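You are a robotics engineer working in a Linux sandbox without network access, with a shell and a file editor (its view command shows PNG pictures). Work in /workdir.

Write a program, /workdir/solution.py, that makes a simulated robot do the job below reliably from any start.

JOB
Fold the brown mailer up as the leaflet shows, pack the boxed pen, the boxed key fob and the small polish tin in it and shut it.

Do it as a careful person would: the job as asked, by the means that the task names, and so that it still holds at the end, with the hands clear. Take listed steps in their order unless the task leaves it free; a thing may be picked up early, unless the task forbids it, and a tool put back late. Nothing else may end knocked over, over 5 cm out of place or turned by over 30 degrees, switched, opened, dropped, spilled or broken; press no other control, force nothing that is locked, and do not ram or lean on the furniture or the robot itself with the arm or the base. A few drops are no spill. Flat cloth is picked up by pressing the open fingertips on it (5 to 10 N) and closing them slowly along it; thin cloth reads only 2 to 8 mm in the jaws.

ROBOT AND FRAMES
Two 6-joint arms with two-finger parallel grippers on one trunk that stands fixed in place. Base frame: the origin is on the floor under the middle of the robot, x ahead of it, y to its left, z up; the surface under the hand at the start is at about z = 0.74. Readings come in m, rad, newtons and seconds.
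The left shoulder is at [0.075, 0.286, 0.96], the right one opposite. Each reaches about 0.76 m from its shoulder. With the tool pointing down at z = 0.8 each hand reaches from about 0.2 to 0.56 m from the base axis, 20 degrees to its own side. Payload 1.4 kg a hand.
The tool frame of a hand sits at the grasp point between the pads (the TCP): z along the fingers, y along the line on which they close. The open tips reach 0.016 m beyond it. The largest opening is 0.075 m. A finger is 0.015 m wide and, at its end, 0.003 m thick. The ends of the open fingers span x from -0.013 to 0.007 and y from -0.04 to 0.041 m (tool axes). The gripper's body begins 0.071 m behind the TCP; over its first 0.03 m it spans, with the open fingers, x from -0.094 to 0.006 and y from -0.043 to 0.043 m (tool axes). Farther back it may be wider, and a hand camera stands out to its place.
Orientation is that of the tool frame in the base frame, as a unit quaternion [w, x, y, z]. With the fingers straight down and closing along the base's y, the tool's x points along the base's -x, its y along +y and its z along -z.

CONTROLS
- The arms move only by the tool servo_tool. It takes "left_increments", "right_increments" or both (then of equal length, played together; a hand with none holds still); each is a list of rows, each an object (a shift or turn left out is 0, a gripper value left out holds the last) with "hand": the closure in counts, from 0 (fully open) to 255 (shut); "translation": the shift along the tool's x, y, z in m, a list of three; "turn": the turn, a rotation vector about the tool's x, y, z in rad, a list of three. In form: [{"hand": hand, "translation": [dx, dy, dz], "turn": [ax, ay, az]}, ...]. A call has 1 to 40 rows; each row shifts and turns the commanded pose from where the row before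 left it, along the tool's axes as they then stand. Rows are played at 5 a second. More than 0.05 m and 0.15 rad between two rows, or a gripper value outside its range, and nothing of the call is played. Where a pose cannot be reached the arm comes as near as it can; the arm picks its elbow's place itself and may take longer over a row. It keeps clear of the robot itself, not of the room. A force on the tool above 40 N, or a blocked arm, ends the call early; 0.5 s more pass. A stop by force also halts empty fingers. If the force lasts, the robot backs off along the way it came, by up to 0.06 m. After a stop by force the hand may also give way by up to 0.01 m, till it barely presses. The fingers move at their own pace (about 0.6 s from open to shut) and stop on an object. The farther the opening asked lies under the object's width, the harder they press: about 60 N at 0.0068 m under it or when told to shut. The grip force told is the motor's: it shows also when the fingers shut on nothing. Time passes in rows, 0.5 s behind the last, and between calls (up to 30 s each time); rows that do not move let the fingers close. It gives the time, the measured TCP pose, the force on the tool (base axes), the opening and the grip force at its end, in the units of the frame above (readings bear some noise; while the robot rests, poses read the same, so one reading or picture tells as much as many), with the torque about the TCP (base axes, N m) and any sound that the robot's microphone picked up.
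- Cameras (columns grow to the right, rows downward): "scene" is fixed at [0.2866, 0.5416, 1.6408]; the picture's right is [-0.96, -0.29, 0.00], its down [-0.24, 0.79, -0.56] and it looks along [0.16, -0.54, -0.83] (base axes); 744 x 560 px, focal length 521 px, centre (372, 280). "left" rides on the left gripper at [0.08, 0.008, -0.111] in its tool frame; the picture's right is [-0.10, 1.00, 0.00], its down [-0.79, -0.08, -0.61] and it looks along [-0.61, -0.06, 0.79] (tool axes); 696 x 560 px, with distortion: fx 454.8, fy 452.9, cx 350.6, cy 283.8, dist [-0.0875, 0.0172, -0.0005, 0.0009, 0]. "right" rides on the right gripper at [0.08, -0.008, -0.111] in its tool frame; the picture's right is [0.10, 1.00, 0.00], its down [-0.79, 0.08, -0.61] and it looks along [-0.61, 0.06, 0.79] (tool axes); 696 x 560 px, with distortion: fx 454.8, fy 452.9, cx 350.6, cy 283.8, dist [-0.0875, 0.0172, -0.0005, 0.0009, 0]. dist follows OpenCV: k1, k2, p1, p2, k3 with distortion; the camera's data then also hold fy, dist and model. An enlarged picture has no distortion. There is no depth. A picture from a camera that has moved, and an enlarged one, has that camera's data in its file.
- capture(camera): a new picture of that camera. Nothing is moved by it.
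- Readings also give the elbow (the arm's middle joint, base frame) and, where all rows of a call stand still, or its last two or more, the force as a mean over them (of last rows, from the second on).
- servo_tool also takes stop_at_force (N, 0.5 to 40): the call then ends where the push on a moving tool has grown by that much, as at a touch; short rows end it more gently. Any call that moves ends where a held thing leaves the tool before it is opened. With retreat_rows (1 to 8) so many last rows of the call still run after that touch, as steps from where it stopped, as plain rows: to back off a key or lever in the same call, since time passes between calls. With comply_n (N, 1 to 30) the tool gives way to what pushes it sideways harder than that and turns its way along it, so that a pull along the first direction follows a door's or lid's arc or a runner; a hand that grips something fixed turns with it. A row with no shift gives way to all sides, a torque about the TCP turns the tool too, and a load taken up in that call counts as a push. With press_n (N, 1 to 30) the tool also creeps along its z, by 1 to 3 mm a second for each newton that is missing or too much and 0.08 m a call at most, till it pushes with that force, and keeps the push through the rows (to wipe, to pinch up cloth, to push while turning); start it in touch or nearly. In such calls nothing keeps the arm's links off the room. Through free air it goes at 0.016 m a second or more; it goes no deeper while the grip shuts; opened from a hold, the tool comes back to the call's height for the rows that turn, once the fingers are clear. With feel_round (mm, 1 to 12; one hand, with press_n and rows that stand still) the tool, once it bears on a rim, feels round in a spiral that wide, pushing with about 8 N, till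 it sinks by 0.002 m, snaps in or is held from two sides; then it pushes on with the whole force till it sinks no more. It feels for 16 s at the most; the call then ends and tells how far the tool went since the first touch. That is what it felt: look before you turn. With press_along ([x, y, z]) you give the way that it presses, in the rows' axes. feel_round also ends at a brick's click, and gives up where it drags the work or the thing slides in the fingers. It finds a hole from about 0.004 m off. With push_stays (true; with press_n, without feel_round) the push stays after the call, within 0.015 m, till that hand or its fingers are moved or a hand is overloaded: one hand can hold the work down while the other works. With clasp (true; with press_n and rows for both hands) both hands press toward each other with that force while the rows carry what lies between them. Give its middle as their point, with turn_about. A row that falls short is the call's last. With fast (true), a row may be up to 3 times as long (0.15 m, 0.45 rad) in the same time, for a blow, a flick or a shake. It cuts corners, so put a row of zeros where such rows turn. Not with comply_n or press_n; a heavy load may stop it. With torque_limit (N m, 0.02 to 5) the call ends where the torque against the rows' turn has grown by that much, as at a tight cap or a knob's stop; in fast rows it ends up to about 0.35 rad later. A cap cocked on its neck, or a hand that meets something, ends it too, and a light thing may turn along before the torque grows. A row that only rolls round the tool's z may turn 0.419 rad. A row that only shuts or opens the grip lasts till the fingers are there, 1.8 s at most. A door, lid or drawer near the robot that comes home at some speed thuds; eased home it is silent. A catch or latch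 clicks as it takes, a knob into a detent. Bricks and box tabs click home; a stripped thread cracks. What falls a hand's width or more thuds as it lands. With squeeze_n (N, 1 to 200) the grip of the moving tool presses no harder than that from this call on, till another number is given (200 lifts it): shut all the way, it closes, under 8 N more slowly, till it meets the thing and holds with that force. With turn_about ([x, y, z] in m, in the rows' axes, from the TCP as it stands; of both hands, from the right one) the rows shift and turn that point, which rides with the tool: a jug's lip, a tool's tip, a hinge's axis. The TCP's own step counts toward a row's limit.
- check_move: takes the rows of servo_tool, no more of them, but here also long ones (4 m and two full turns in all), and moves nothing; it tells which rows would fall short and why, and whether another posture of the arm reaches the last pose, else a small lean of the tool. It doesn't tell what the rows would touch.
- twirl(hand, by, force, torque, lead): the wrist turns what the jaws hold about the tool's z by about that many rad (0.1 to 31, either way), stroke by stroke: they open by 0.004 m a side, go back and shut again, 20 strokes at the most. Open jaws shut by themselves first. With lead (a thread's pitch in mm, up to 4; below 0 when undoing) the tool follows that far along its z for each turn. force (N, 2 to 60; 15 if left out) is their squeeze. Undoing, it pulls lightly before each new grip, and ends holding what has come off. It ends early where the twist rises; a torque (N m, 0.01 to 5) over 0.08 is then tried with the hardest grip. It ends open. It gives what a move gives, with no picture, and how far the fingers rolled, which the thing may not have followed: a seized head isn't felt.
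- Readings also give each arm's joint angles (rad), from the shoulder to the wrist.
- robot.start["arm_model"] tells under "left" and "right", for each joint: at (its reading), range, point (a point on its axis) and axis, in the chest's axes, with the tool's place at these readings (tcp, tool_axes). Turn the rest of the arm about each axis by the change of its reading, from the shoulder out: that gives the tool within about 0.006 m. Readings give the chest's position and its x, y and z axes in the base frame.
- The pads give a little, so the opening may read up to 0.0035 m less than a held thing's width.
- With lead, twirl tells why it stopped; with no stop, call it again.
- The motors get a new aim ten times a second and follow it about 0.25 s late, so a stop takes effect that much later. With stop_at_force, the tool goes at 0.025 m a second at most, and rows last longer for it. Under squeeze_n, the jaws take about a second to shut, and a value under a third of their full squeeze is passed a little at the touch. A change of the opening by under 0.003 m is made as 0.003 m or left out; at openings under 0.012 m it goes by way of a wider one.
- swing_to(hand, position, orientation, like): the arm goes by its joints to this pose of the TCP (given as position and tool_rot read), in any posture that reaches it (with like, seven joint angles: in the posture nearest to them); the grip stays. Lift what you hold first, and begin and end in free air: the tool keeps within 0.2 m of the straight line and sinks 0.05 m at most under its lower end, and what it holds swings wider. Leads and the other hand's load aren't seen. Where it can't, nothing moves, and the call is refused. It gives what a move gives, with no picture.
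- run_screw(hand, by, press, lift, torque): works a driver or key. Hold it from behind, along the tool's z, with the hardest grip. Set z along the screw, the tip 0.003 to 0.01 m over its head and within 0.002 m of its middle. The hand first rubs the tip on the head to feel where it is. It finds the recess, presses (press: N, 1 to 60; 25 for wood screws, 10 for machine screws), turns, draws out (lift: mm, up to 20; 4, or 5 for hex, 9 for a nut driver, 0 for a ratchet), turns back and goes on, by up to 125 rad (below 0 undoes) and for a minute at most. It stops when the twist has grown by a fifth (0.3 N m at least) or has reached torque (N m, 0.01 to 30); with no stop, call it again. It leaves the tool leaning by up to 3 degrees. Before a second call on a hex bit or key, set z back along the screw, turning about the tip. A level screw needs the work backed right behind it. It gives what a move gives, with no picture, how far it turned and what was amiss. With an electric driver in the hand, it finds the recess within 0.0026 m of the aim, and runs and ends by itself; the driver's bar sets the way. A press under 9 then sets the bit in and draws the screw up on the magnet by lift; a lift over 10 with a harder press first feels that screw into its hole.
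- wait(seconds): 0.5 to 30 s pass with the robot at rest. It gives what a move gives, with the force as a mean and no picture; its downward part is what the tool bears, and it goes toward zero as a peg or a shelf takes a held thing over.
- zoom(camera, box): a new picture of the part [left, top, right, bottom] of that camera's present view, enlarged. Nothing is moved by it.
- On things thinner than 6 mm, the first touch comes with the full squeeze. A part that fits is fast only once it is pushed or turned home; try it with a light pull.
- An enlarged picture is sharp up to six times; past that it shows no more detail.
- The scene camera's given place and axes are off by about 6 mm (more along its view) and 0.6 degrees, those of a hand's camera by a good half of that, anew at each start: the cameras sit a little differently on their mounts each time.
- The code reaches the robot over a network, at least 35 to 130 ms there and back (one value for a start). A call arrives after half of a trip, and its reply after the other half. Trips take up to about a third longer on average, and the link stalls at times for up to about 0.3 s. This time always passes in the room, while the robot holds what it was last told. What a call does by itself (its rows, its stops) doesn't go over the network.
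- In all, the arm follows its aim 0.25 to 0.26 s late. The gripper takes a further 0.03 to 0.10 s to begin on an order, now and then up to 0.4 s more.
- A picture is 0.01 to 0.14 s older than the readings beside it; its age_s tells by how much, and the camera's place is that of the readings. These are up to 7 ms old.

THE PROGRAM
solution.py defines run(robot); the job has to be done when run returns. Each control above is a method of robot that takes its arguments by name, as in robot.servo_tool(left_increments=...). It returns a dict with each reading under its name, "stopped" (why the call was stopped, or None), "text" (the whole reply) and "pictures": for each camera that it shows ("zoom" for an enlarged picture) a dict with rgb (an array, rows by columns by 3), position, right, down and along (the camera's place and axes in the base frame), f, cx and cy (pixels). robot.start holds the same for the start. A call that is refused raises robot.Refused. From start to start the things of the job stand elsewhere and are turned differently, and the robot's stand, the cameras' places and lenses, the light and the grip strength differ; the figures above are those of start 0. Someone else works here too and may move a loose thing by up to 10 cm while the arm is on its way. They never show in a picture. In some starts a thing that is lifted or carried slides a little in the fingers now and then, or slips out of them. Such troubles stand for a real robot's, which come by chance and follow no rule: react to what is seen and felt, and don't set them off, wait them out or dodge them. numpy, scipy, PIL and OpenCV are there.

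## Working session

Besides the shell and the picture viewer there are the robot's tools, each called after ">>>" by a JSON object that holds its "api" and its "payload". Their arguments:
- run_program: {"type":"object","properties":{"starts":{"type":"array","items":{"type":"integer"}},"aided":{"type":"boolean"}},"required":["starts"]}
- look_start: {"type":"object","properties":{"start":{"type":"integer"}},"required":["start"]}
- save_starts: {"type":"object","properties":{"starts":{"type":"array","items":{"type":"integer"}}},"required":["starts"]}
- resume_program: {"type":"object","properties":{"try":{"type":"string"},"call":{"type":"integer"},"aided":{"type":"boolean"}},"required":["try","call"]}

Start 0 reads:
clock: 0.0
left_position: [0.2636, 0.0634, 0.9877]
left_tool_rot: [0.0, 0.009, 1.0, -0.007]
left_force: [0.2, -0.1, -0.3]
left_ft_torque: [0.02, -0.02, 0.0]
left_width: 0.0751
left_grip_force: 0.0
left_joint angles: [0.759, 0.264, 0.0, 1.496, 1.372, 1.56, 0.742]
left_elbow: [0.124, 0.2391, 1.2149]
right_position: [0.2316, -0.4974, 1.0099]
right_tool_rot: [0.0, 0.005, 1.0, -0.007]
right_force: [0.4, 0.3, -0.5]
right_ft_torque: [-0.03, 0.0, 0.03]
right_width: 0.0751
right_grip_force: 0.1
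right_joint angles: [-0.735, 0.075, 0.0, 1.628, 1.428, 1.581, -0.724]
right_elbow: [0.0888, -0.3271, 1.2228]
chest position: [0.0001, 0.0, 0.9599]
chest axes: [[1.0, -0.0004, 0.0], [0.0004, 1.0, 0.0], [0.0, 0.0, 1.0]]
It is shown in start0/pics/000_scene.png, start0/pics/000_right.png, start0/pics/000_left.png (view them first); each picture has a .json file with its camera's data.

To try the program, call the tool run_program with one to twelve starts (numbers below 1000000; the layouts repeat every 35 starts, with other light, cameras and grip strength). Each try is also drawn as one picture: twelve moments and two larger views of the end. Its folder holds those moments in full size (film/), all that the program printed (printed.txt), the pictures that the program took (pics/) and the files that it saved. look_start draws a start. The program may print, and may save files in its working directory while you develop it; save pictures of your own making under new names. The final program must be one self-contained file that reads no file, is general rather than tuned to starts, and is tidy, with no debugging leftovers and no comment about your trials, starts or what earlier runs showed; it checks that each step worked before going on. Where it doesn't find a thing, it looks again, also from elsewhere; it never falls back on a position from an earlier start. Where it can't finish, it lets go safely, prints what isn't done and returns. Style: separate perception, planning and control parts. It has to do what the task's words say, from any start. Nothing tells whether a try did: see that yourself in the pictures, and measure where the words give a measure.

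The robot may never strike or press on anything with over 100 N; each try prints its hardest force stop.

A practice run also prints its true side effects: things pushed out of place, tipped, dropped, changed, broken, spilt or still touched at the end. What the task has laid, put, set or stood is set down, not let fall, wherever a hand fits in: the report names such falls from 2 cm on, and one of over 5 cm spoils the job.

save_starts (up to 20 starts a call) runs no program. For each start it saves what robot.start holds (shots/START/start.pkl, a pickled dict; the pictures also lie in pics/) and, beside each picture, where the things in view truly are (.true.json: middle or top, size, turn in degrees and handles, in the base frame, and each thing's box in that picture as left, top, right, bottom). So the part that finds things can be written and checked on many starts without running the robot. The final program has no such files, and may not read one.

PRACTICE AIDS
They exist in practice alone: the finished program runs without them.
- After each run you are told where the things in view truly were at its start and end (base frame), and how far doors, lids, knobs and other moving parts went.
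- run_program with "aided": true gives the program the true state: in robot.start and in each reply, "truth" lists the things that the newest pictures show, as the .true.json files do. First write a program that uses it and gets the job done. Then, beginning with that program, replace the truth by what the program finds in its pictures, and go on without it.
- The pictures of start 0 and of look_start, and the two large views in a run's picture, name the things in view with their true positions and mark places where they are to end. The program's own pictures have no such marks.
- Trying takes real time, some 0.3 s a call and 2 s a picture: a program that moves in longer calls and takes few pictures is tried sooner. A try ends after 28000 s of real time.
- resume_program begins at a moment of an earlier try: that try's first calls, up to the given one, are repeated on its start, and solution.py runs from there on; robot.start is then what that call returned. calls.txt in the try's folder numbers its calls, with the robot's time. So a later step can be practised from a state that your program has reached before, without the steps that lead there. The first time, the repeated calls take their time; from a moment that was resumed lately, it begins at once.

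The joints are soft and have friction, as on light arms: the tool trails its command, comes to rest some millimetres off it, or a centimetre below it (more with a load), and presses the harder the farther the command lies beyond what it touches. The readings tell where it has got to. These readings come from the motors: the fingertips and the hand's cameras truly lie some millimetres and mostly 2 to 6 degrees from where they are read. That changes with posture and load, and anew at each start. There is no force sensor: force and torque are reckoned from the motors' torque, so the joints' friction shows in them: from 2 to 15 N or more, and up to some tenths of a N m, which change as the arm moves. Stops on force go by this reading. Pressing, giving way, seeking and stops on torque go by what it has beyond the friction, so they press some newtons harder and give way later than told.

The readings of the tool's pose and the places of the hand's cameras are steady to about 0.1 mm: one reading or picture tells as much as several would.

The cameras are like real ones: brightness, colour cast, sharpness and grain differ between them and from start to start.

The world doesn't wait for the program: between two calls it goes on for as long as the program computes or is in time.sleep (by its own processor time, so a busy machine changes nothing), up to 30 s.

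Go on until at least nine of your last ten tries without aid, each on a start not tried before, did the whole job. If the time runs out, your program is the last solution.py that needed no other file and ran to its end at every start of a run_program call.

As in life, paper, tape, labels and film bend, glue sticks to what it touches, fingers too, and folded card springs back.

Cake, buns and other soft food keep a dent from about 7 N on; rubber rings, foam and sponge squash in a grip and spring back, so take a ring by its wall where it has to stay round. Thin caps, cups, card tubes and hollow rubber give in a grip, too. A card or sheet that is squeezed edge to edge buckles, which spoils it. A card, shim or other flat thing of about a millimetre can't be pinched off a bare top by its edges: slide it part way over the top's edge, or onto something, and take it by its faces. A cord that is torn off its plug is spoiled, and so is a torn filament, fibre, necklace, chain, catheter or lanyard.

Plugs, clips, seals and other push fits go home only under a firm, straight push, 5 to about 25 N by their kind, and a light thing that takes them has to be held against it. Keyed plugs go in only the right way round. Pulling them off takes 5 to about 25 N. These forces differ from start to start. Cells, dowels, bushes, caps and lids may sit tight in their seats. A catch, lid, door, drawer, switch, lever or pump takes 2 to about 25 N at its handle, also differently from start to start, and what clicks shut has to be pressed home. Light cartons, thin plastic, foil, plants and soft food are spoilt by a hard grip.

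```bash
cd /workdir; ls -laR . | head -50; cat start0/pics/*.json; nproc; free -g; python3 -V; pip list 2>/dev/null
```

```text
.:
total 16
drwxr-xr-x  4 agent agent 4096 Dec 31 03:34 .
drwxr-xr-x 22 root  root  4096 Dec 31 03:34 ..
drwxr-xr-x  2 agent agent 4096 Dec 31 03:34 pics
drwxr-xr-x  3 agent agent 4096 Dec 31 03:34 start0

./pics:
total 8
drwxr-xr-x 2 agent agent 4096 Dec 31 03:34 .
drwxr-xr-x 4 agent agent 4096 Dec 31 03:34 ..

./start0:
total 12
drwxr-xr-x 3 agent agent 4096 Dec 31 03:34 .
drwxr-xr-x 4 agent agent 4096 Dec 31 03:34 ..
drwxr-xr-x 2 agent agent 4096 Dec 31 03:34 pics

./start0/pics:
total 1688
drwxr-xr-x 2 agent agent   4096 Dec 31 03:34 .
drwxr-xr-x 3 agent agent   4096 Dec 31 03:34 ..
-rw-r--r-- 1 agent agent    279 Jan  1  1970 000_left.json
-rw-r--r-- 1 agent agent 463972 Jan  1  1970 000_left.png
-rw-r--r-- 1 agent agent    279 Jan  1  1970 000_right.json
-rw-r--r-- 1 agent agent 592148 Jan  1  1970 000_right.png
-rw-r--r-- 1 agent agent    199 Jan  1  1970 000_scene.json
-rw-r--r-- 1 agent agent 647056 Jan  1  1970 000_scene.png
{"position": [0.1826, 0.0728, 1.0986], "right": [0.1149, 0.9932, -0.0153], "down": [0.7858, -0.0815, 0.6131], "along": [0.6077, -0.0825, -0.7898], "f": 454.8, "cx": 350.6, "cy": 283.8, "fy": 452.9, "dist": [-0.0875, 0.0172, -0.0005, 0.0009, 0], "model": "radial", "age_s": 0.047}{"position": [0.1515, -0.5019, 1.1212], "right": [-0.0865, 0.9961, -0.0136], "down": [0.7882, 0.0768, 0.6107], "along": [0.6093, 0.0422, -0.7918], "f": 454.8, "cx": 350.6, "cy": 283.8, "fy": 452.9, "dist": [-0.0875, 0.0172, -0.0005, 0.0009, 0], "model": "radial", "age_s": 0.031}{"position": [0.2866, 0.5416, 1.6408], "right": [-0.9574, -0.2886, 0.0], "down": [-0.2389, 0.7925, -0.5611], "along": [0.1619, -0.5372, -0.8277], "f": 520.7, "cx": 372.0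, "cy": 280.0, "age_s": 0.085}2
               total        used        free      shared  buff/cache   available
Mem:               3           0           3           0           0           3
Swap:              0           0           0
Python 3.13.15
```

View /workdir/start0/pics/000_scene.png

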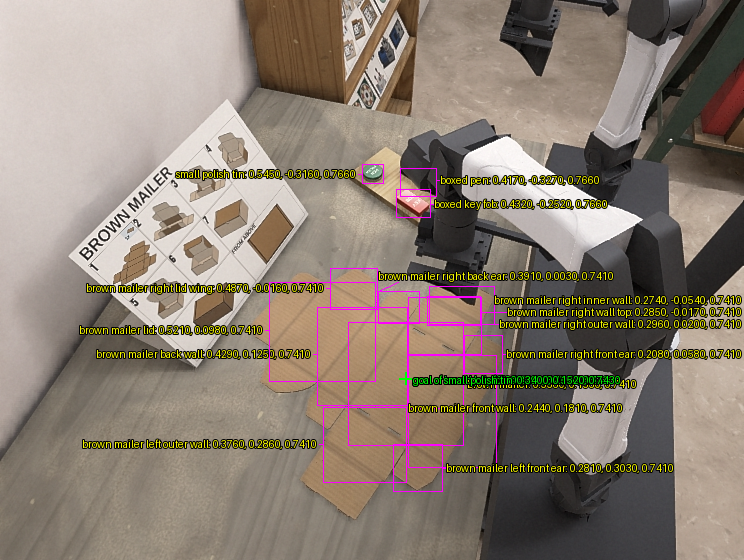

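View /workdir/start0/pics/000_left.png

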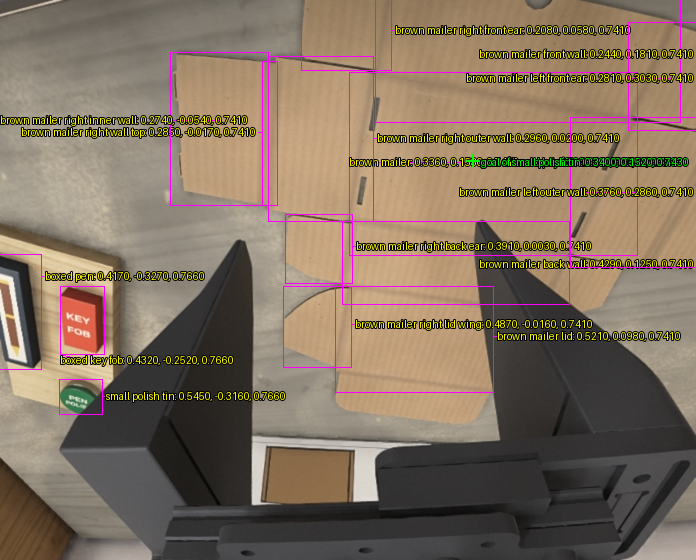

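View /workdir/start0/pics/000_right.png

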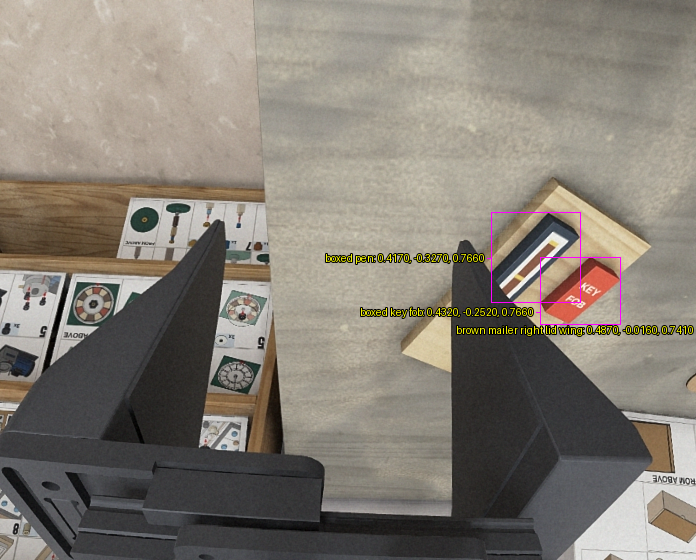

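>>> {"api": "save_starts", "payload": {"starts": [0,1,2,3,4,5,6,7,8,9,10,11,12,13,14,15,16,17,18,19]}}

```text
shots/0: start.pkl, pics/000_scene.true.json, pics/000_right.true.json, pics/000_left.true.json
shots/1: start.pkl, pics/000_scene.true.json, pics/000_right.true.json, pics/000_left.true.json
shots/2: start.pkl, pics/000_scene.true.json, pics/000_right.true.json, pics/000_left.true.json
shots/3: start.pkl, pics/000_scene.true.json, pics/000_right.true.json, pics/000_left.true.json
shots/4: start.pkl, pics/000_scene.true.json, pics/000_right.true.json, pics/000_left.true.json
shots/5: start.pkl, pics/000_scene.true.json, pics/000_right.true.json, pics/000_left.true.json
shots/6: start.pkl, pics/000_scene.true.json, pics/000_right.true.json, pics/000_left.true.json
shots/7: start.pkl, pics/000_scene.true.json, pics/000_right.true.json, pics/000_left.true.json
shots/8: start.pkl, pics/000_scene.true.json, pics/000_right.true.json, pics/000_left.true.json
shots/9: start.pkl, pics/000_scene.true.json, pics/000_right.true.json, pics/000_left.true.json
shots/10: start.pkl, pics/000_scene.true.json, pics/000_right.true.json, pics/000_left.true.json
shots/11: start.pkl, pics/000_scene.true.json, pics/000_right.true.json, pics/000_left.true.json
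shots/12: start.pkl, pics/000_scene.true.json, pics/000_right.true.json, pics/000_left.true.json
shots/13: start.pkl, pics/000_scene.true.json, pics/000_right.true.json, pics/000_left.true.json
shots/14: start.pkl, pics/000_scene.true.json, pics/000_right.true.json, pics/000_left.true.json
shots/15: start.pkl, pics/000_scene.true.json, pics/000_right.true.json, pics/000_left.true.json
shots/16: start.pkl, pics/000_scene.true.json, pics/000_right.true.json, pics/000_left.true.json
shots/17: start.pkl, pics/000_scene.true.json, pics/000_right.true.json, pics/000_left.true.json
shots/18: start.pkl, pics/000_scene.true.json, pics/000_right.true.json, pics/000_left.true.json
shots/19: start.pkl, pics/000_scene.true.json, pics/000_right.true.json, pics/000_left.true.json
```

```bash
cd /workdir; cat > solution.py <<'EOF'
import numpy as np
from PIL import Image
def run(robot):
    print({k:(v if k!='pictures' else list(v)) for k,v in robot.start.items()})
    r=robot.zoom(camera="scene", box=[60,90,320,370])
    print(r['text'])
    for b in ([80,220,180,320],[130,170,230,270],[170,110,270,210],[130,260,250,350],[170,180,300,290]):
        r=robot.zoom(camera="scene", box=b)
    r=robot.zoom(camera="scene", box=[240,250,520,530])
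EOF
```

```text
(no output)
```

>>> {"api": "run_program", "payload": {"starts": [0], "aided": true}}

```text
start 0: the program ran to its end; ended at 1 s after 7 calls; force stops 0; side effects: none; picture: runs/002_start0/film.png
truly, at the start (base frame, m): brown mailer middle [0.336, 0.153, 0.741], turned -107.0 degrees; boxed pen middle [0.417, -0.327, 0.766], turned 64.0 degrees; brown mailer inside top [0.34, 0.152, 0.743], turned -107.0 degrees; boxed key fob middle [0.432, -0.252, 0.766], turned 64.0 degrees; small polish tin middle [0.545, -0.316, 0.766], turned 64.0 degrees; brown mailer right front ear middle [0.208, 0.058, 0.741], turned to -0.0 degrees (shut 90.0, open 0.0); brown mailer right outer wall middle [0.296, 0.02, 0.741], turned to 0.0 degrees (shut 90.0, open 0.0); brown mailer right wall top middle [0.285, -0.017, 0.741], turned to 0.0 degrees (shut 90.0, open 0.0); brown mailer front wall middle [0.244, 0.181, 0.741], turned to 0.0 degrees (shut 90.0, open 0.0); brown mailer right inner wall middle [0.274, -0.054, 0.741], turned to 0.0 degrees (shut 90.0, open 0.0); brown mailer right back ear middle [0.391, 0.003, 0.741], turned to 0.0 degrees (shut 90.0, open 0.0); brown mailer back wall middle [0.429, 0.125, 0.741], turned to -0.0 degrees (shut 90.0, open 0.0); brown mailer left front ear middle [0.281, 0.303, 0.741], turned to -0.0 degrees (shut 90.0, open 0.0); brown mailer right lid wing middle [0.487, -0.016, 0.741], turned to 0.0 degrees (shut 90.0, open 0.0); brown mailer left outer wall middle [0.376, 0.286, 0.741], turned to 0.0 degrees (shut 90.0, open 0.0); brown mailer lid middle [0.521, 0.098, 0.741], turned to -0.0 degrees (shut 90.0, open 0.0)
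truly, at the end (base frame, m): brown mailer middle [0.336, 0.153, 0.741], turned -107.0 degrees; boxed pen middle [0.417, -0.327, 0.766], turned 64.0 degrees; brown mailer inside top [0.34, 0.152, 0.743], turned -107.0 degrees; boxed key fob middle [0.432, -0.252, 0.766], turned 64.0 degrees; small polish tin middle [0.545, -0.316, 0.766], turned 64.0 degrees; brown mailer right front ear middle [0.208, 0.058, 0.741], turned to -0.0 degrees (shut 90.0, open 0.0); brown mailer right outer wall middle [0.296, 0.02, 0.741], turned to 0.0 degrees (shut 90.0, open 0.0); brown mailer right wall top middle [0.285, -0.017, 0.741], turned to 0.0 degrees (shut 90.0, open 0.0); brown mailer front wall middle [0.244, 0.181, 0.741], turned to 0.0 degrees (shut 90.0, open 0.0); brown mailer right inner wall middle [0.274, -0.054, 0.741], turned to 0.0 degrees (shut 90.0, open 0.0); brown mailer right back ear middle [0.391, 0.003, 0.741], turned to 0.0 degrees (shut 90.0, open 0.0); brown mailer back wall middle [0.429, 0.125, 0.741], turned to -0.0 degrees (shut 90.0, open 0.0); brown mailer left front ear middle [0.281, 0.303, 0.741], turned to -0.0 degrees (shut 90.0, open 0.0); brown mailer right lid wing middle [0.487, -0.016, 0.741], turned to 0.0 degrees (shut 90.0, open 0.0); brown mailer left outer wall middle [0.376, 0.286, 0.741], turned to 0.0 degrees (shut 90.0, open 0.0); brown mailer lid middle [0.521, 0.098, 0.741], turned to -0.0 degrees (shut 90.0, open 0.0)
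truly, parts that move: brown mailer right front ear turns from 90 (shut) to 0 (open) degrees: -0 at the start, -0 to -0 on the way, -0 at the end; brown mailer right outer wall turns from 90 (shut) to 0 (open) degrees: 0 at the start, 0 to 0 on the way, 0 at the end; brown mailer right wall top turns from 90 (shut) to 0 (open) degrees: 0 at the start, 0 to 0 on the way, 0 at the end; brown mailer front wall turns from 90 (shut) to 0 (open) degrees: 0 at the start, 0 to 0 on the way, 0 at the end; brown mailer right inner wall turns from 90 (shut) to 0 (open) degrees: 0 at the start, 0 to 0 on the way, 0 at the end; brown mailer right back ear turns from 90 (shut) to 0 (open) degrees: 0 at the start, 0 to 0 on the way, 0 at the end; brown mailer back wall turns from 90 (shut) to 0 (open) degrees: -0 at the start, -0 to -0 on the way, -0 at the end; brown mailer left front ear turns from 90 (shut) to 0 (open) degrees: -0 at the start, -0 to -0 on the way, -0 at the end
0.0, 'shut_open': [90.0, 0.0]}, {'name': 'brown mailer left front ear', 'centre': [0.281, 0.303, 0.741], 'handles': [[0.291, 0.323, 0.741]], 'moves': 'turns', 'axis': [0.96, -0.29, 0.0], 'pivot': [0.272, 0.277, 0.741], 'now': -0.0, 'shut_open': [90.0, 0.0]}, {'name': 'brown mailer right lid wing', 'centre': [0.487, -0.016, 0.741], 'handles': [[0.491, -0.046, 0.741]], 'moves': 'turns', 'axis': [-0.96, 0.29, 0.0], 'pivot': [0.493, 0.01, 0.741], 'now': 0.0, 'shut_open': [90.0, 0.0]}, {'name': 'brown mailer left outer wall', 'centre': [0.376, 0.286, 0.741], 'moves': 'turns', 'axis': [0.96, -0.29, 0.0], 'pivot': [0.366, 0.252, 0.741], 'now': 0.0, 'shut_open': [90.0, 0.0]}, {'name': 'brown mailer lid', 'centre': [0.521, 0.098, 0.741], 'moves': 'turns', 'axis': [-0.29, -0.96, 0.0], 'pivot': [0.463, 0.115, 0.741],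 'now': -0.0, 'shut_open': [90.0, 0.0]}], 'pictures': ['scene', 'right', 'left'], 'arm_model': {'left': {'at': [0.75852, 0.26285, 0.00017, 1.49592, 1.37253, 1.56015, 0.74194], 'range': [[-2.58309, 3.01942], [-1.53589, 2.05949], [0.0, 0.0], [0.03491, 3.05433], [-1.53589, 1.53589], [0.03491, 3.10669], [-2.05949, 2.05949]], 'point': [[0.06, 0.3, -0.0409], [0.0745, 0.2862, 0.0], [0.0745, 0.2862, 0.0], [0.1243, 0.239, 0.2549], [0.3072, 0.0658, 0.2681], [0.3364, 0.0381, 0.1945], [0.3077, 0.0647, 0.1588]], 'axis': [[0.0, 0.0, -1.0], [0.6878, 0.7259, 0.0], [0.0, 0.0, 0.0], [0.6878, 0.7259, 0.0], [0.6878, 0.7259, 0.0], [0.7258, -0.6878, 0.0103], [-0.0002, 0.0148, 0.9999]], 'slides': [False, False, False, False, False, False, False], 'tcp': [0.2638, 0.0635, 0.0278], 'tool_axes': [[-0.9999, 0.0166, -0.0005], [0.0166, 0.9998, -0.0148], [0.0002, -0.0148, -0.9999]]}, 'right': {'at': [-0.73548, 0.07505, 0.0, 1.62909, 1.42855, 1.58057, -0.72518], 'range': [[-2.58309, 3.01942], [-1.53589, 2.05949], [0.0, 0.0], [0.03491, 3.05433], [-1.53589, 1.53589], [0.03491, 3.10669], [-2.05949, 2.05949]], 'point': [[0.06, -0.3, -0.0409], [0.0748, -0.3134, 0.0], [0.0748, -0.3134, 0.0], [0.0895, -0.3267, 0.2633], [0.2755, -0.495, 0.2901], [0.3053, -0.5219, 0.2165], [0.276, -0.4959, 0.1808]], 'axis': [[0.0, 0.0, 1.0], [0.6709, 0.7415, 0.0], [0.0, 0.0, 0.0], [0.6709, 0.7415, 0.0], [0.6709, 0.7415, 0.0], [-0.7415, 0.6709, -0.0089], [0.0, -0.0132, -0.9999]], 'slides': [False, False, False, False, False, False, False], 'tcp': [0.232, -0.4972, 0.0498], 'tool_axes': [[-0.9999, 0.0104, -0.0001], [0.0104, 0.9999, -0.0132], [0.0, -0.0132, -0.9999]]}}}
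2.00 times; it has an f, cx and cy of its own
```

```bash
cd /workdir; ls -R runs | head -40; cat shots/0/pics/000_scene.true.json | python3 -m json.tool --compact; echo; cat runs/002_start0/calls.txt; head -c 3000 runs/002_start0/printed.txt
```

```text
runs:
002_start0

runs/002_start0:
calls.txt
film
film.png
pics
printed.txt
solution.py

runs/002_start0/film:
00_0s.png
01_0s.png
02_0s.png
03_0s.png
04_0s.png
05_0s.png
06_1s.png
07_1s.png
08_1s.png
09_1s.png
10_1s.png
11_1s.png

runs/002_start0/pics:
000_left.json
000_left.png
000_right.json
000_right.png
000_scene.json
000_scene.png
001_zoom.json
001_zoom.png
002_zoom.json
002_zoom.png
003_zoom.json
003_zoom.png
004_zoom.json
004_zoom.png
{"time_s":0.0,"things":[{"name":"brown mailer","centre":[0.336,0.153,0.741],"size":[0.206,0.123,0.003],"yaw":-107.0,"tilt":0,"foot_top_z":[0.74,0.743],"box":[348,322,463,445]},{"name":"boxed pen","centre":[0.417,-0.327,0.766],"size":[0.034,0.14,0.016],"yaw":64.0,"tilt":0,"foot_top_z":[0.758,0.774],"box":[400,168,436,196]},{"name":"brown mailer inside","top":[0.34,0.152,0.743],"size":[0.162,0.096],"yaw":-107.0},{"name":"boxed key fob","centre":[0.432,-0.252,0.766],"size":[0.036,0.07,0.016],"yaw":64.0,"tilt":0,"foot_top_z":[0.758,0.774],"box":[396,189,430,217]},{"name":"small polish tin","centre":[0.545,-0.316,0.766],"size":[0.048,0.048,0.016],"yaw":64.0,"tilt":0,"foot_top_z":[0.758,0.774],"box":[362,164,383,183]},{"name":"brown mailer right front ear","centre":[0.208,0.058,0.741],"handles":[[0.206,0.036,0.741]],"moves":"turns","axis":[-0.96,0.29,0.0],"pivot":[0.214,0.086,0.741],"now":-0.0,"shut_open":[90.0,0.0],"box":[464,335,502,373]},{"name":"brown mailer right outer wall","centre":[0.296,0.02,0.741],"moves":"turns","axis":[-0.96,0.29,0.0],"pivot":[0.307,0.054,0.741],"now":0.0,"shut_open":[90.0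,0.0],"box":[408,297,481,354]},{"name":"brown mailer right wall top","centre":[0.285,-0.017,0.741],"moves":"turns","axis":[-0.96,0.29,0.0],"pivot":[0.286,-0.014,0.741],"now":0.0,"shut_open":[90.0,0.0],"box":[427,296,480,325]},{"name":"brown mailer front wall","centre":[0.244,0.181,0.741],"moves":"turns","axis":[0.29,0.96,0.0],"pivot":[0.278,0.171,0.741],"now":0.0,"shut_open":[90.0,0.0],"box":[408,355,496,467]},{"name":"brown mailer right inner wall","centre":[0.274,-0.054,0.741],"handles":[[0.266,-0.08,0.741]],"moves":"turns","axis":[-0.96,0.29,0.0],"pivot":[0.284,-0.02,0.741],"now":0.0,"shut_open":[90.0,0.0],"box":[429,286,494,324]},{"name":"brown mailer right back ear","centre":[0.391,0.003,0.741],"handles":[[0.381,-0.016,0.741]],"moves":"turns","axis":[-0.96,0.29,0.0],"pivot":[0.401,0.029,0.741],"now":0.0,"shut_open":[90.0,0.0],"box":[378,291,419,323]},{"name":"brown mailer back wall","centre":[0.429,0.125,0.741],"moves":"turns","axis":[-0.29,-0.96,0.0],"pivot":[0.395,0.135,0.741],"now":-0.0,"shut_open":[90.0,0.0],"box":[317,307,407,405]},{"name":"brown mailer left front ear","centre":[0.281,0.303,0.741],"handles":[[0.291,0.323,0.741]],"moves":"turns","axis":[0.96,-0.29,0.0],"pivot":[0.272,0.277,0.741],"now":-0.0,"shut_open":[90.0,0.0],"box":[393,444,442,491]},{"name":"brown mailer right lid wing","centre":[0.487,-0.016,0.741],"handles":[[0.491,-0.046,0.741]],"moves":"turns","axis":[-0.96,0.29,0.0],"pivot":[0.493,0.01,0.741],"now":0.0,"shut_open":[90.0,0.0],"box":[330,268,377,309]},{"name":"brown mailer left outer wall","centre":[0.376,0.286,0.741],"moves":"turns","axis":[0.96,-0.29,0.0],"pivot":[0.366,0.252,0.741],"now":0.0,"shut_open":[90.0,0.0],"box":[323,407,406,482]},{"name":"brown mailer lid","centre":[0.521,0.098,0.741],"moves":"turns","axis":[-0.29,-0.96,0.0],"pivot":[0.463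,0.115,0.741],"now":-0.0,"shut_open":[90.0,0.0],"box":[269,282,375,381]}]}

1 0.1 s zoom
2 0.2 s zoom
3 0.2 s zoom
4 0.3 s zoom
5 0.4 s zoom
6 0.5 s zoom
7 0.6 s zoom
{'stopped': None, 'text': 'clock: 0.0\nleft_position: [0.2636, 0.0634, 0.9877]\nleft_tool_rot: [0.0, 0.009, 1.0, -0.007]\nleft_force: [0.2, -0.1, -0.3]\nleft_ft_torque: [0.02, -0.02, 0.0]\nleft_width: 0.0751\nleft_grip_force: 0.0\nleft_joint angles: [0.759, 0.264, 0.0, 1.496, 1.372, 1.56, 0.742]\nleft_elbow: [0.124, 0.2391, 1.2149]\nright_position: [0.2316, -0.4974, 1.0099]\nright_tool_rot: [0.0, 0.005, 1.0, -0.007]\nright_force: [0.4, 0.3, -0.5]\nright_ft_torque: [-0.03, 0.0, 0.03]\nright_width: 0.0751\nright_grip_force: 0.1\nright_joint angles: [-0.735, 0.075, 0.0, 1.628, 1.428, 1.581, -0.724]\nright_elbow: [0.0888, -0.3271, 1.2228]\nchest position: [0.0001, 0.0, 0.9599]\nchest axes: [[1.0, -0.0004, 0.0], [0.0004, 1.0, 0.0], [0.0, 0.0, 1.0]]', 'clock': 0.0, 'left_position': [0.2636, 0.0634, 0.9877], 'left_tool_rot': [0.0, 0.009, 1.0, -0.007], 'left_force': [0.2, -0.1, -0.3], 'left_ft_torque': [0.02, -0.02, 0.0], 'left_width': 0.0751, 'left_grip_force': 0.0, 'left_joint angles': [0.759, 0.264, 0.0, 1.496, 1.372, 1.56, 0.742], 'left_elbow': [0.124, 0.2391, 1.2149], 'right_position': [0.2316, -0.4974, 1.0099], 'right_tool_rot': [0.0, 0.005, 1.0, -0.007], 'right_force': [0.4, 0.3, -0.5], 'right_ft_torque': [-0.03, 0.0, 0.03], 'right_width': 0.0751, 'right_grip_force': 0.1, 'right_joint angles': [-0.735, 0.075, 0.0, 1.628, 1.428, 1.581, -0.724], 'right_elbow': [0.0888, -0.3271, 1.2228], 'chest position': [0.0001, 0.0, 0.9599], 'chest axes': [[1.0, -0.0004, 0.0], [0.0004, 1.0, 0.0], [0.0, 0.0, 1.0]], 'truth': [{'name': 'brown mailer', 'centre': [0.336, 0.153, 0.741], 'size': [0.206, 0.123, 0.003], 'yaw': -107.0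, 'tilt': 0, 'foot_top_z': [0.74, 0.743]}, {'name': 'boxed pen', 'centre': [0.417, -0.327, 0.766], 'size': [0.034, 0.14, 0.016], 'yaw': 64.0, 'tilt': 0, 'foot_top_z': [0.758, 0.774]}, {'name': 'brown mailer inside', 'top': [0.34, 0.152, 0.743], 'size': [0.162, 0.096], 'yaw': -107.0}, {'name': 'boxed key fob', 'centre': [0.432, -0.252, 0.766], 'size': [0.036, 0.07, 0.016], 'yaw': 64.0, 'tilt': 0, 'foot_top_z': [0.758, 0.774]}, {'name': 'small polish tin', 'centre': [0.545, -0.316, 0.766], 'size': [0.048, 0.048, 0.016], 'yaw': 64.0, 'tilt': 0, 'foot_top_z': [0.758, 0.774]}, {'name': 'brown mailer right front ear', 'centre': [0.208, 0.058, 0.741], 'handles': [[0.206, 0.036, 0.741]], 'moves': 'turns', 'axis': [-0.96, 0.29, 0.0], 'pivot': [0.214, 0.086, 0.741], 'now': -0.0, 'shut_open': [90.0, 0.0]}, {'name': 'brown mailer right outer wall', 'centre': [0.296, 0.02, 0.741], 'moves': 'turns', 'axis': [-0.96, 0.29, 0.0], 'pivot': [0.307, 0.054, 0.741], 'now': 0.0, 'shut_open': [90.0, 0.0]}, {'name': 'brown mailer right wall top', 'centre': [0.285, -0.017, 0.741], 'moves': 'turns', 'axis': [-0.96, 0.29, 0.0], 'pivot': [0.286, -0.014, 0.741], 'now': 0.0, 'shut_open': [90.0, 0.0]}, {'name': 'brown mailer front wall', 'centre': [0.244, 0.181, 0.741], 'moves': 'turns', 'axis': [0.29, 0.96, 0.0], 'pivot': [0.278, 0.171, 0.741], 'now': 0.0, 'shut_open': [90.0
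```

View /workdir/runs/002_start0/pics/001_zoom.png

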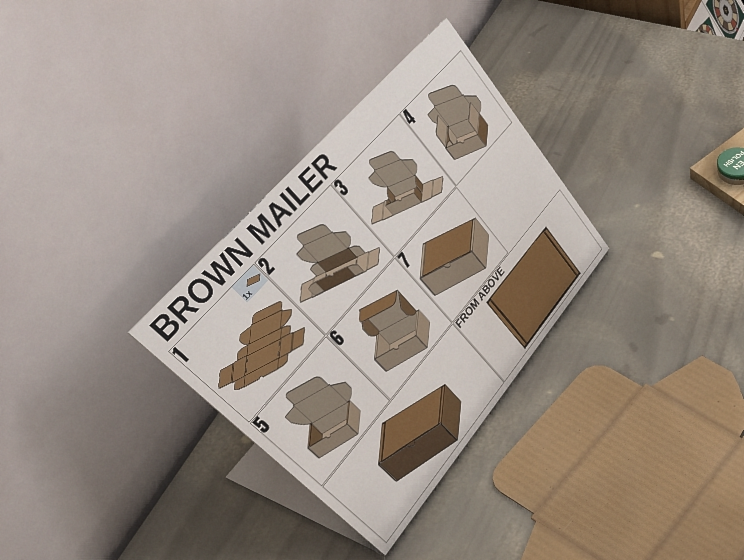

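View /workdir/runs/002_start0/pics/007_zoom.png

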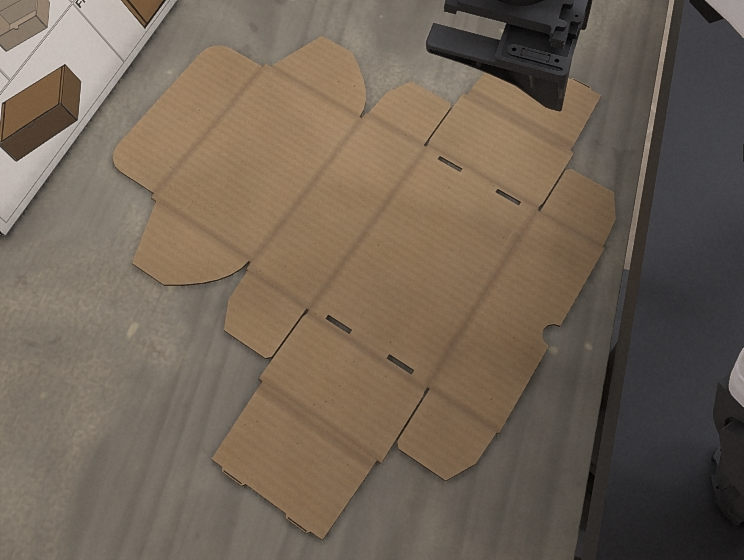

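View /workdir/runs/002_start0/film.png

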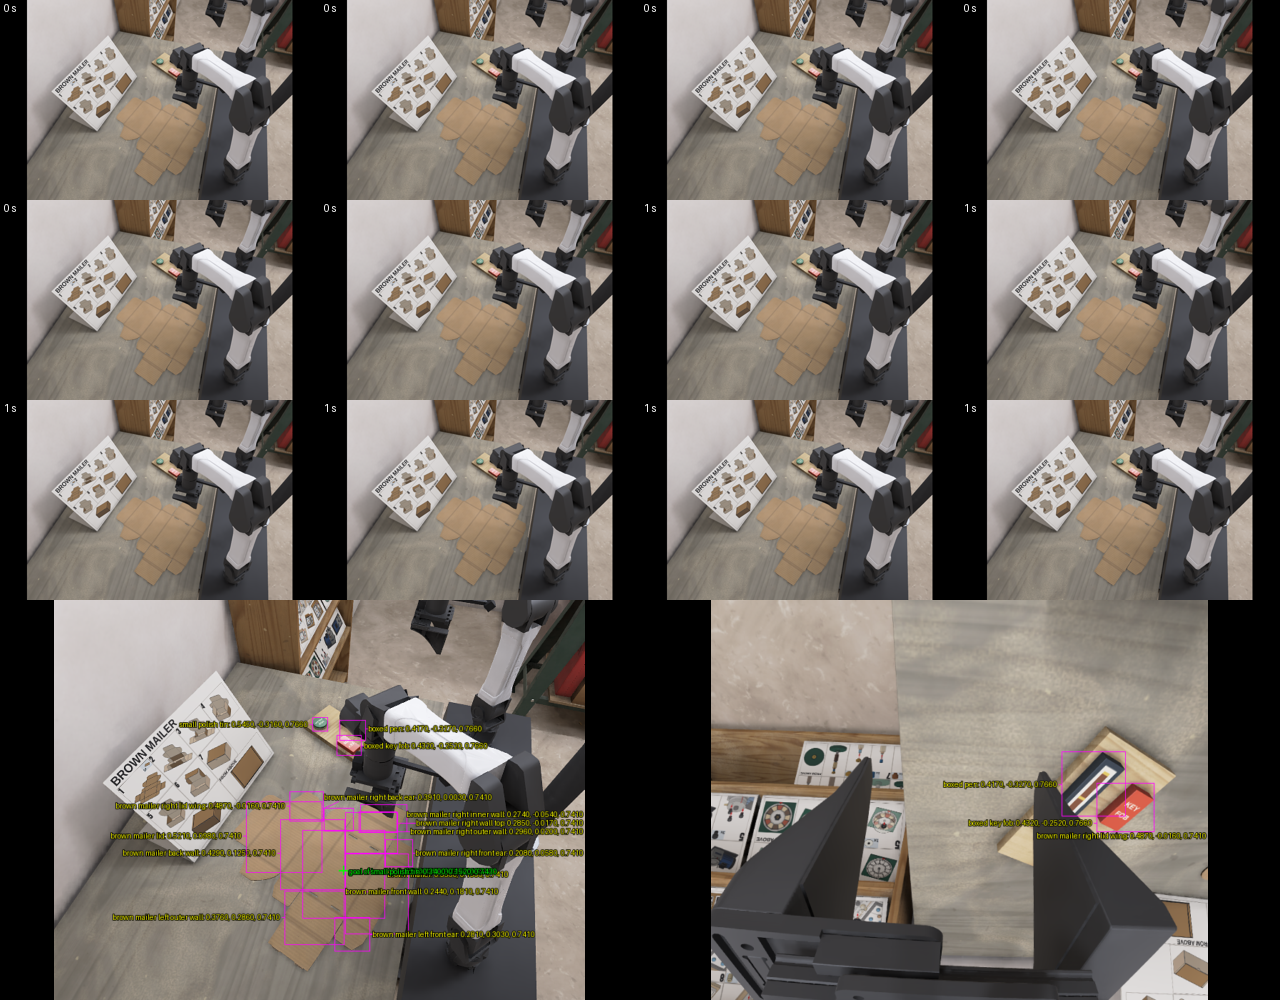

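```bash
cd /workdir; python3 -c "
from PIL import Image
ims=[Image.open(f'runs/002_start0/pics/00{i}_zoom.png') for i in range(2,7)]
print([i.size for i in ims])
W=Image.new('RGB',(1700,1130))
for k,i in enumerate(ims):
    W.paste(i.resize((560,int(560*i.size[1]/i.size[0]))),((k%3)*565,(k//3)*565))
W.save('pics/leaf.png')
ims=[Image.open(f'shots/{i}/pics/000_scene.png') for i in range(20)]
W=Image.new('RGB',(5*372,4*280))
for k,i in enumerate(ims):
    W.paste(i.resize((372,280)),((k%5)*372,(k//5)*280))
W.save('pics/all.png')
"
```

```text
[(744, 560), (744, 560), (744, 560), (744, 560), (744, 560)]
```

View /workdir/pics/leaf.png

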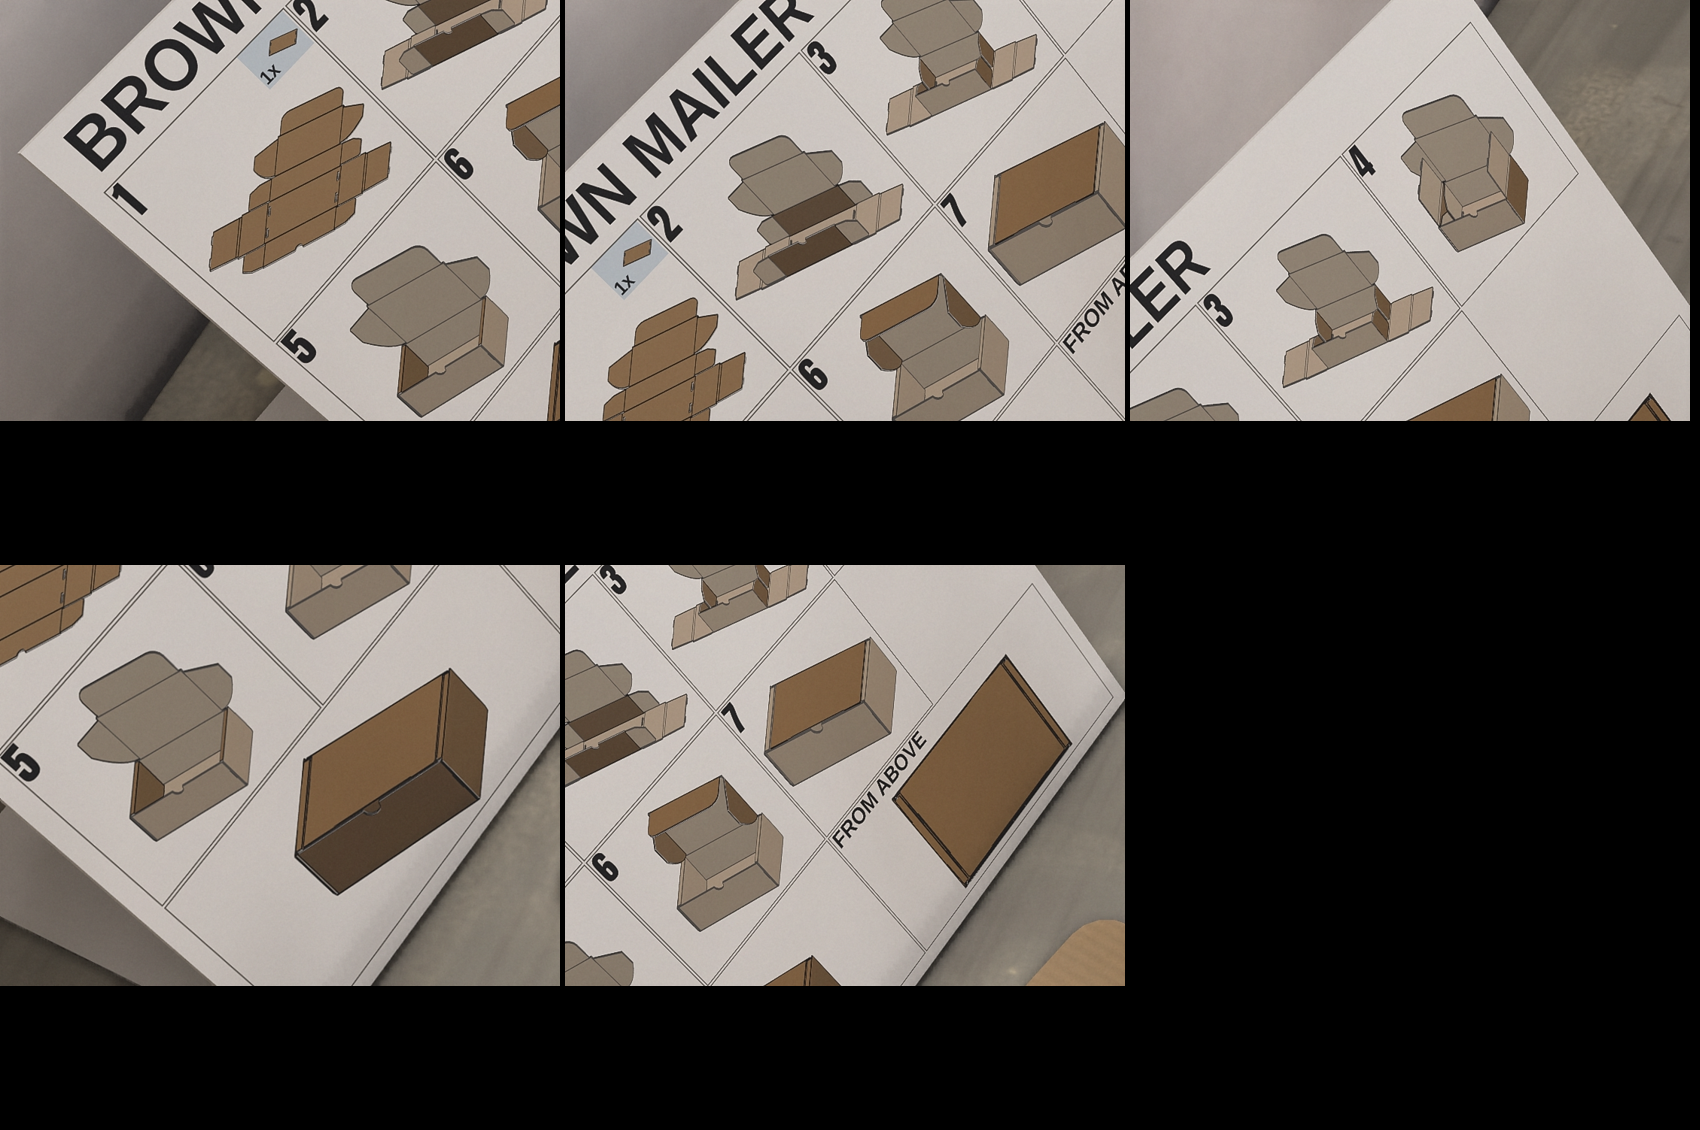

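View /workdir/pics/all.png

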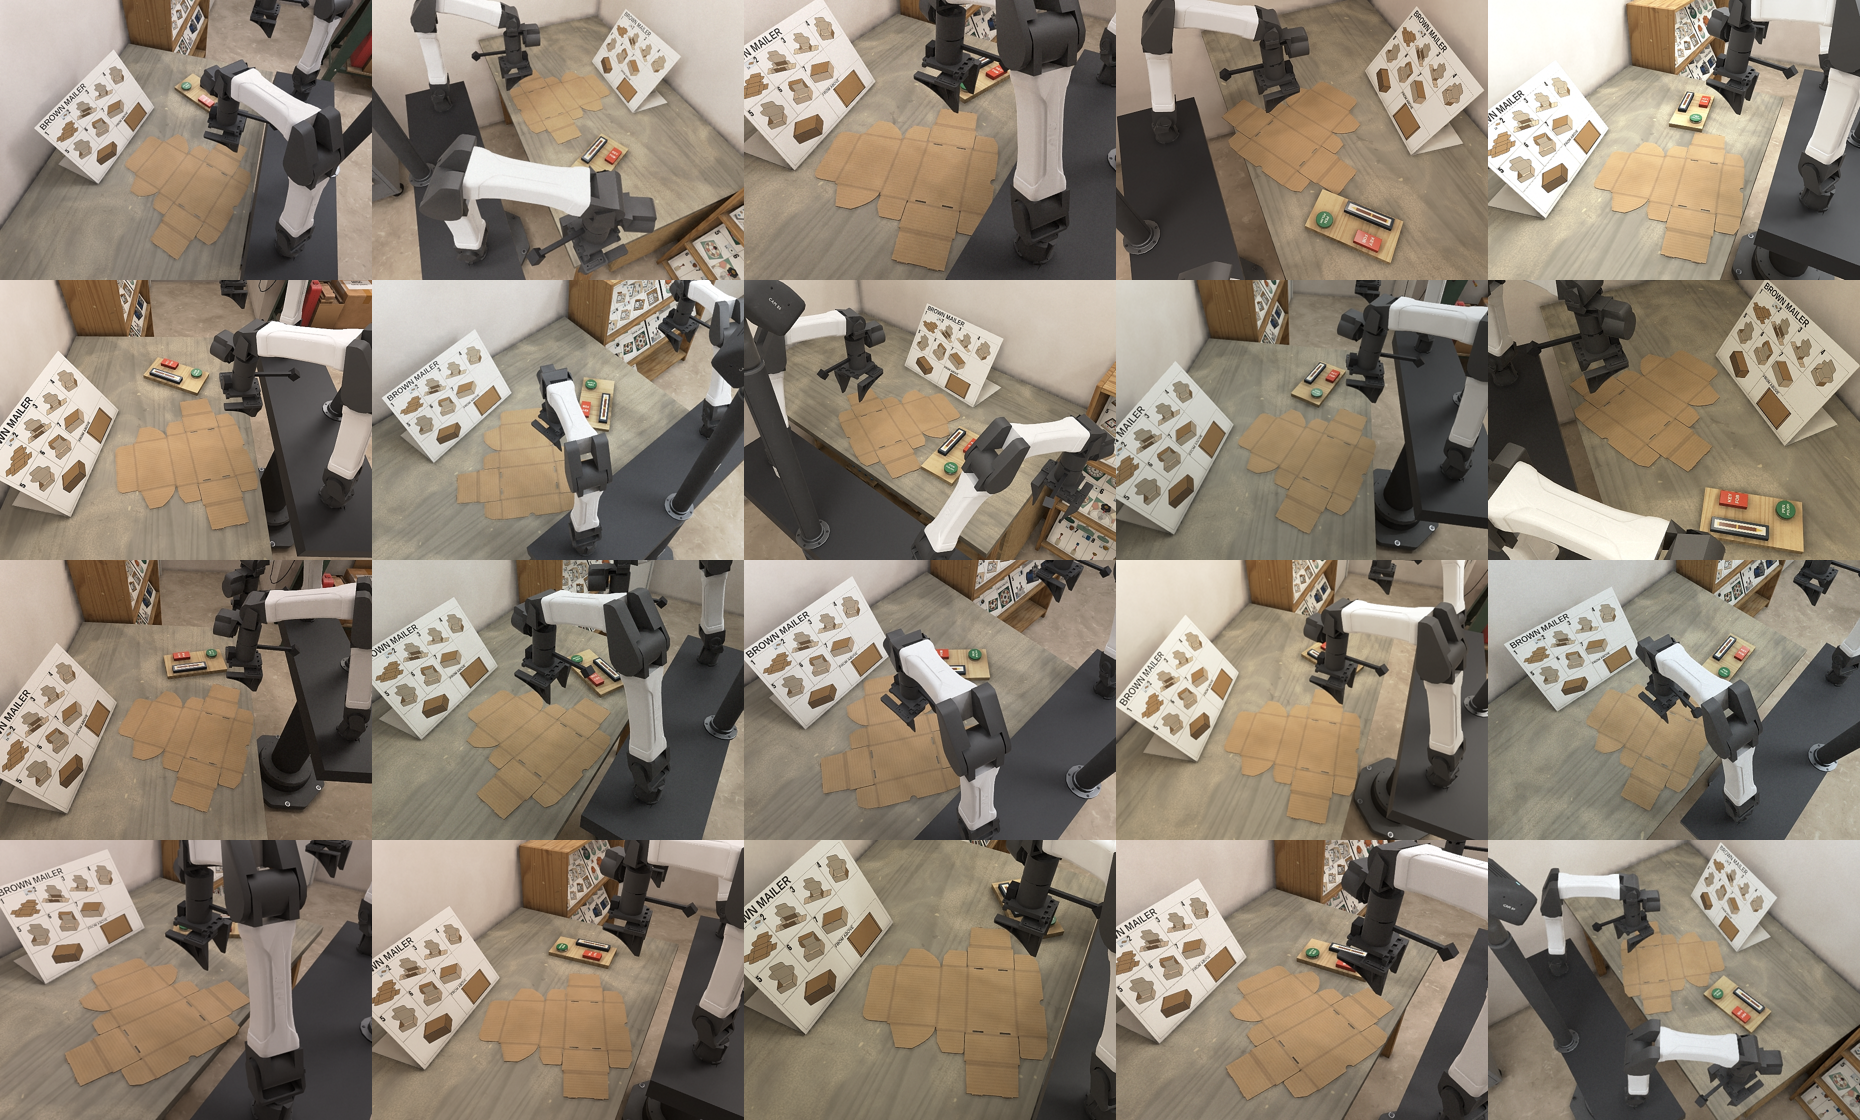

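>>> {"api": "save_starts", "payload": {"starts": [20,21,22]}}

```text
shots/20: start.pkl, pics/000_scene.true.json, pics/000_right.true.json, pics/000_left.true.json
shots/21: start.pkl, pics/000_scene.true.json, pics/000_right.true.json, pics/000_left.true.json
shots/22: start.pkl, pics/000_scene.true.json, pics/000_right.true.json, pics/000_left.true.json
```

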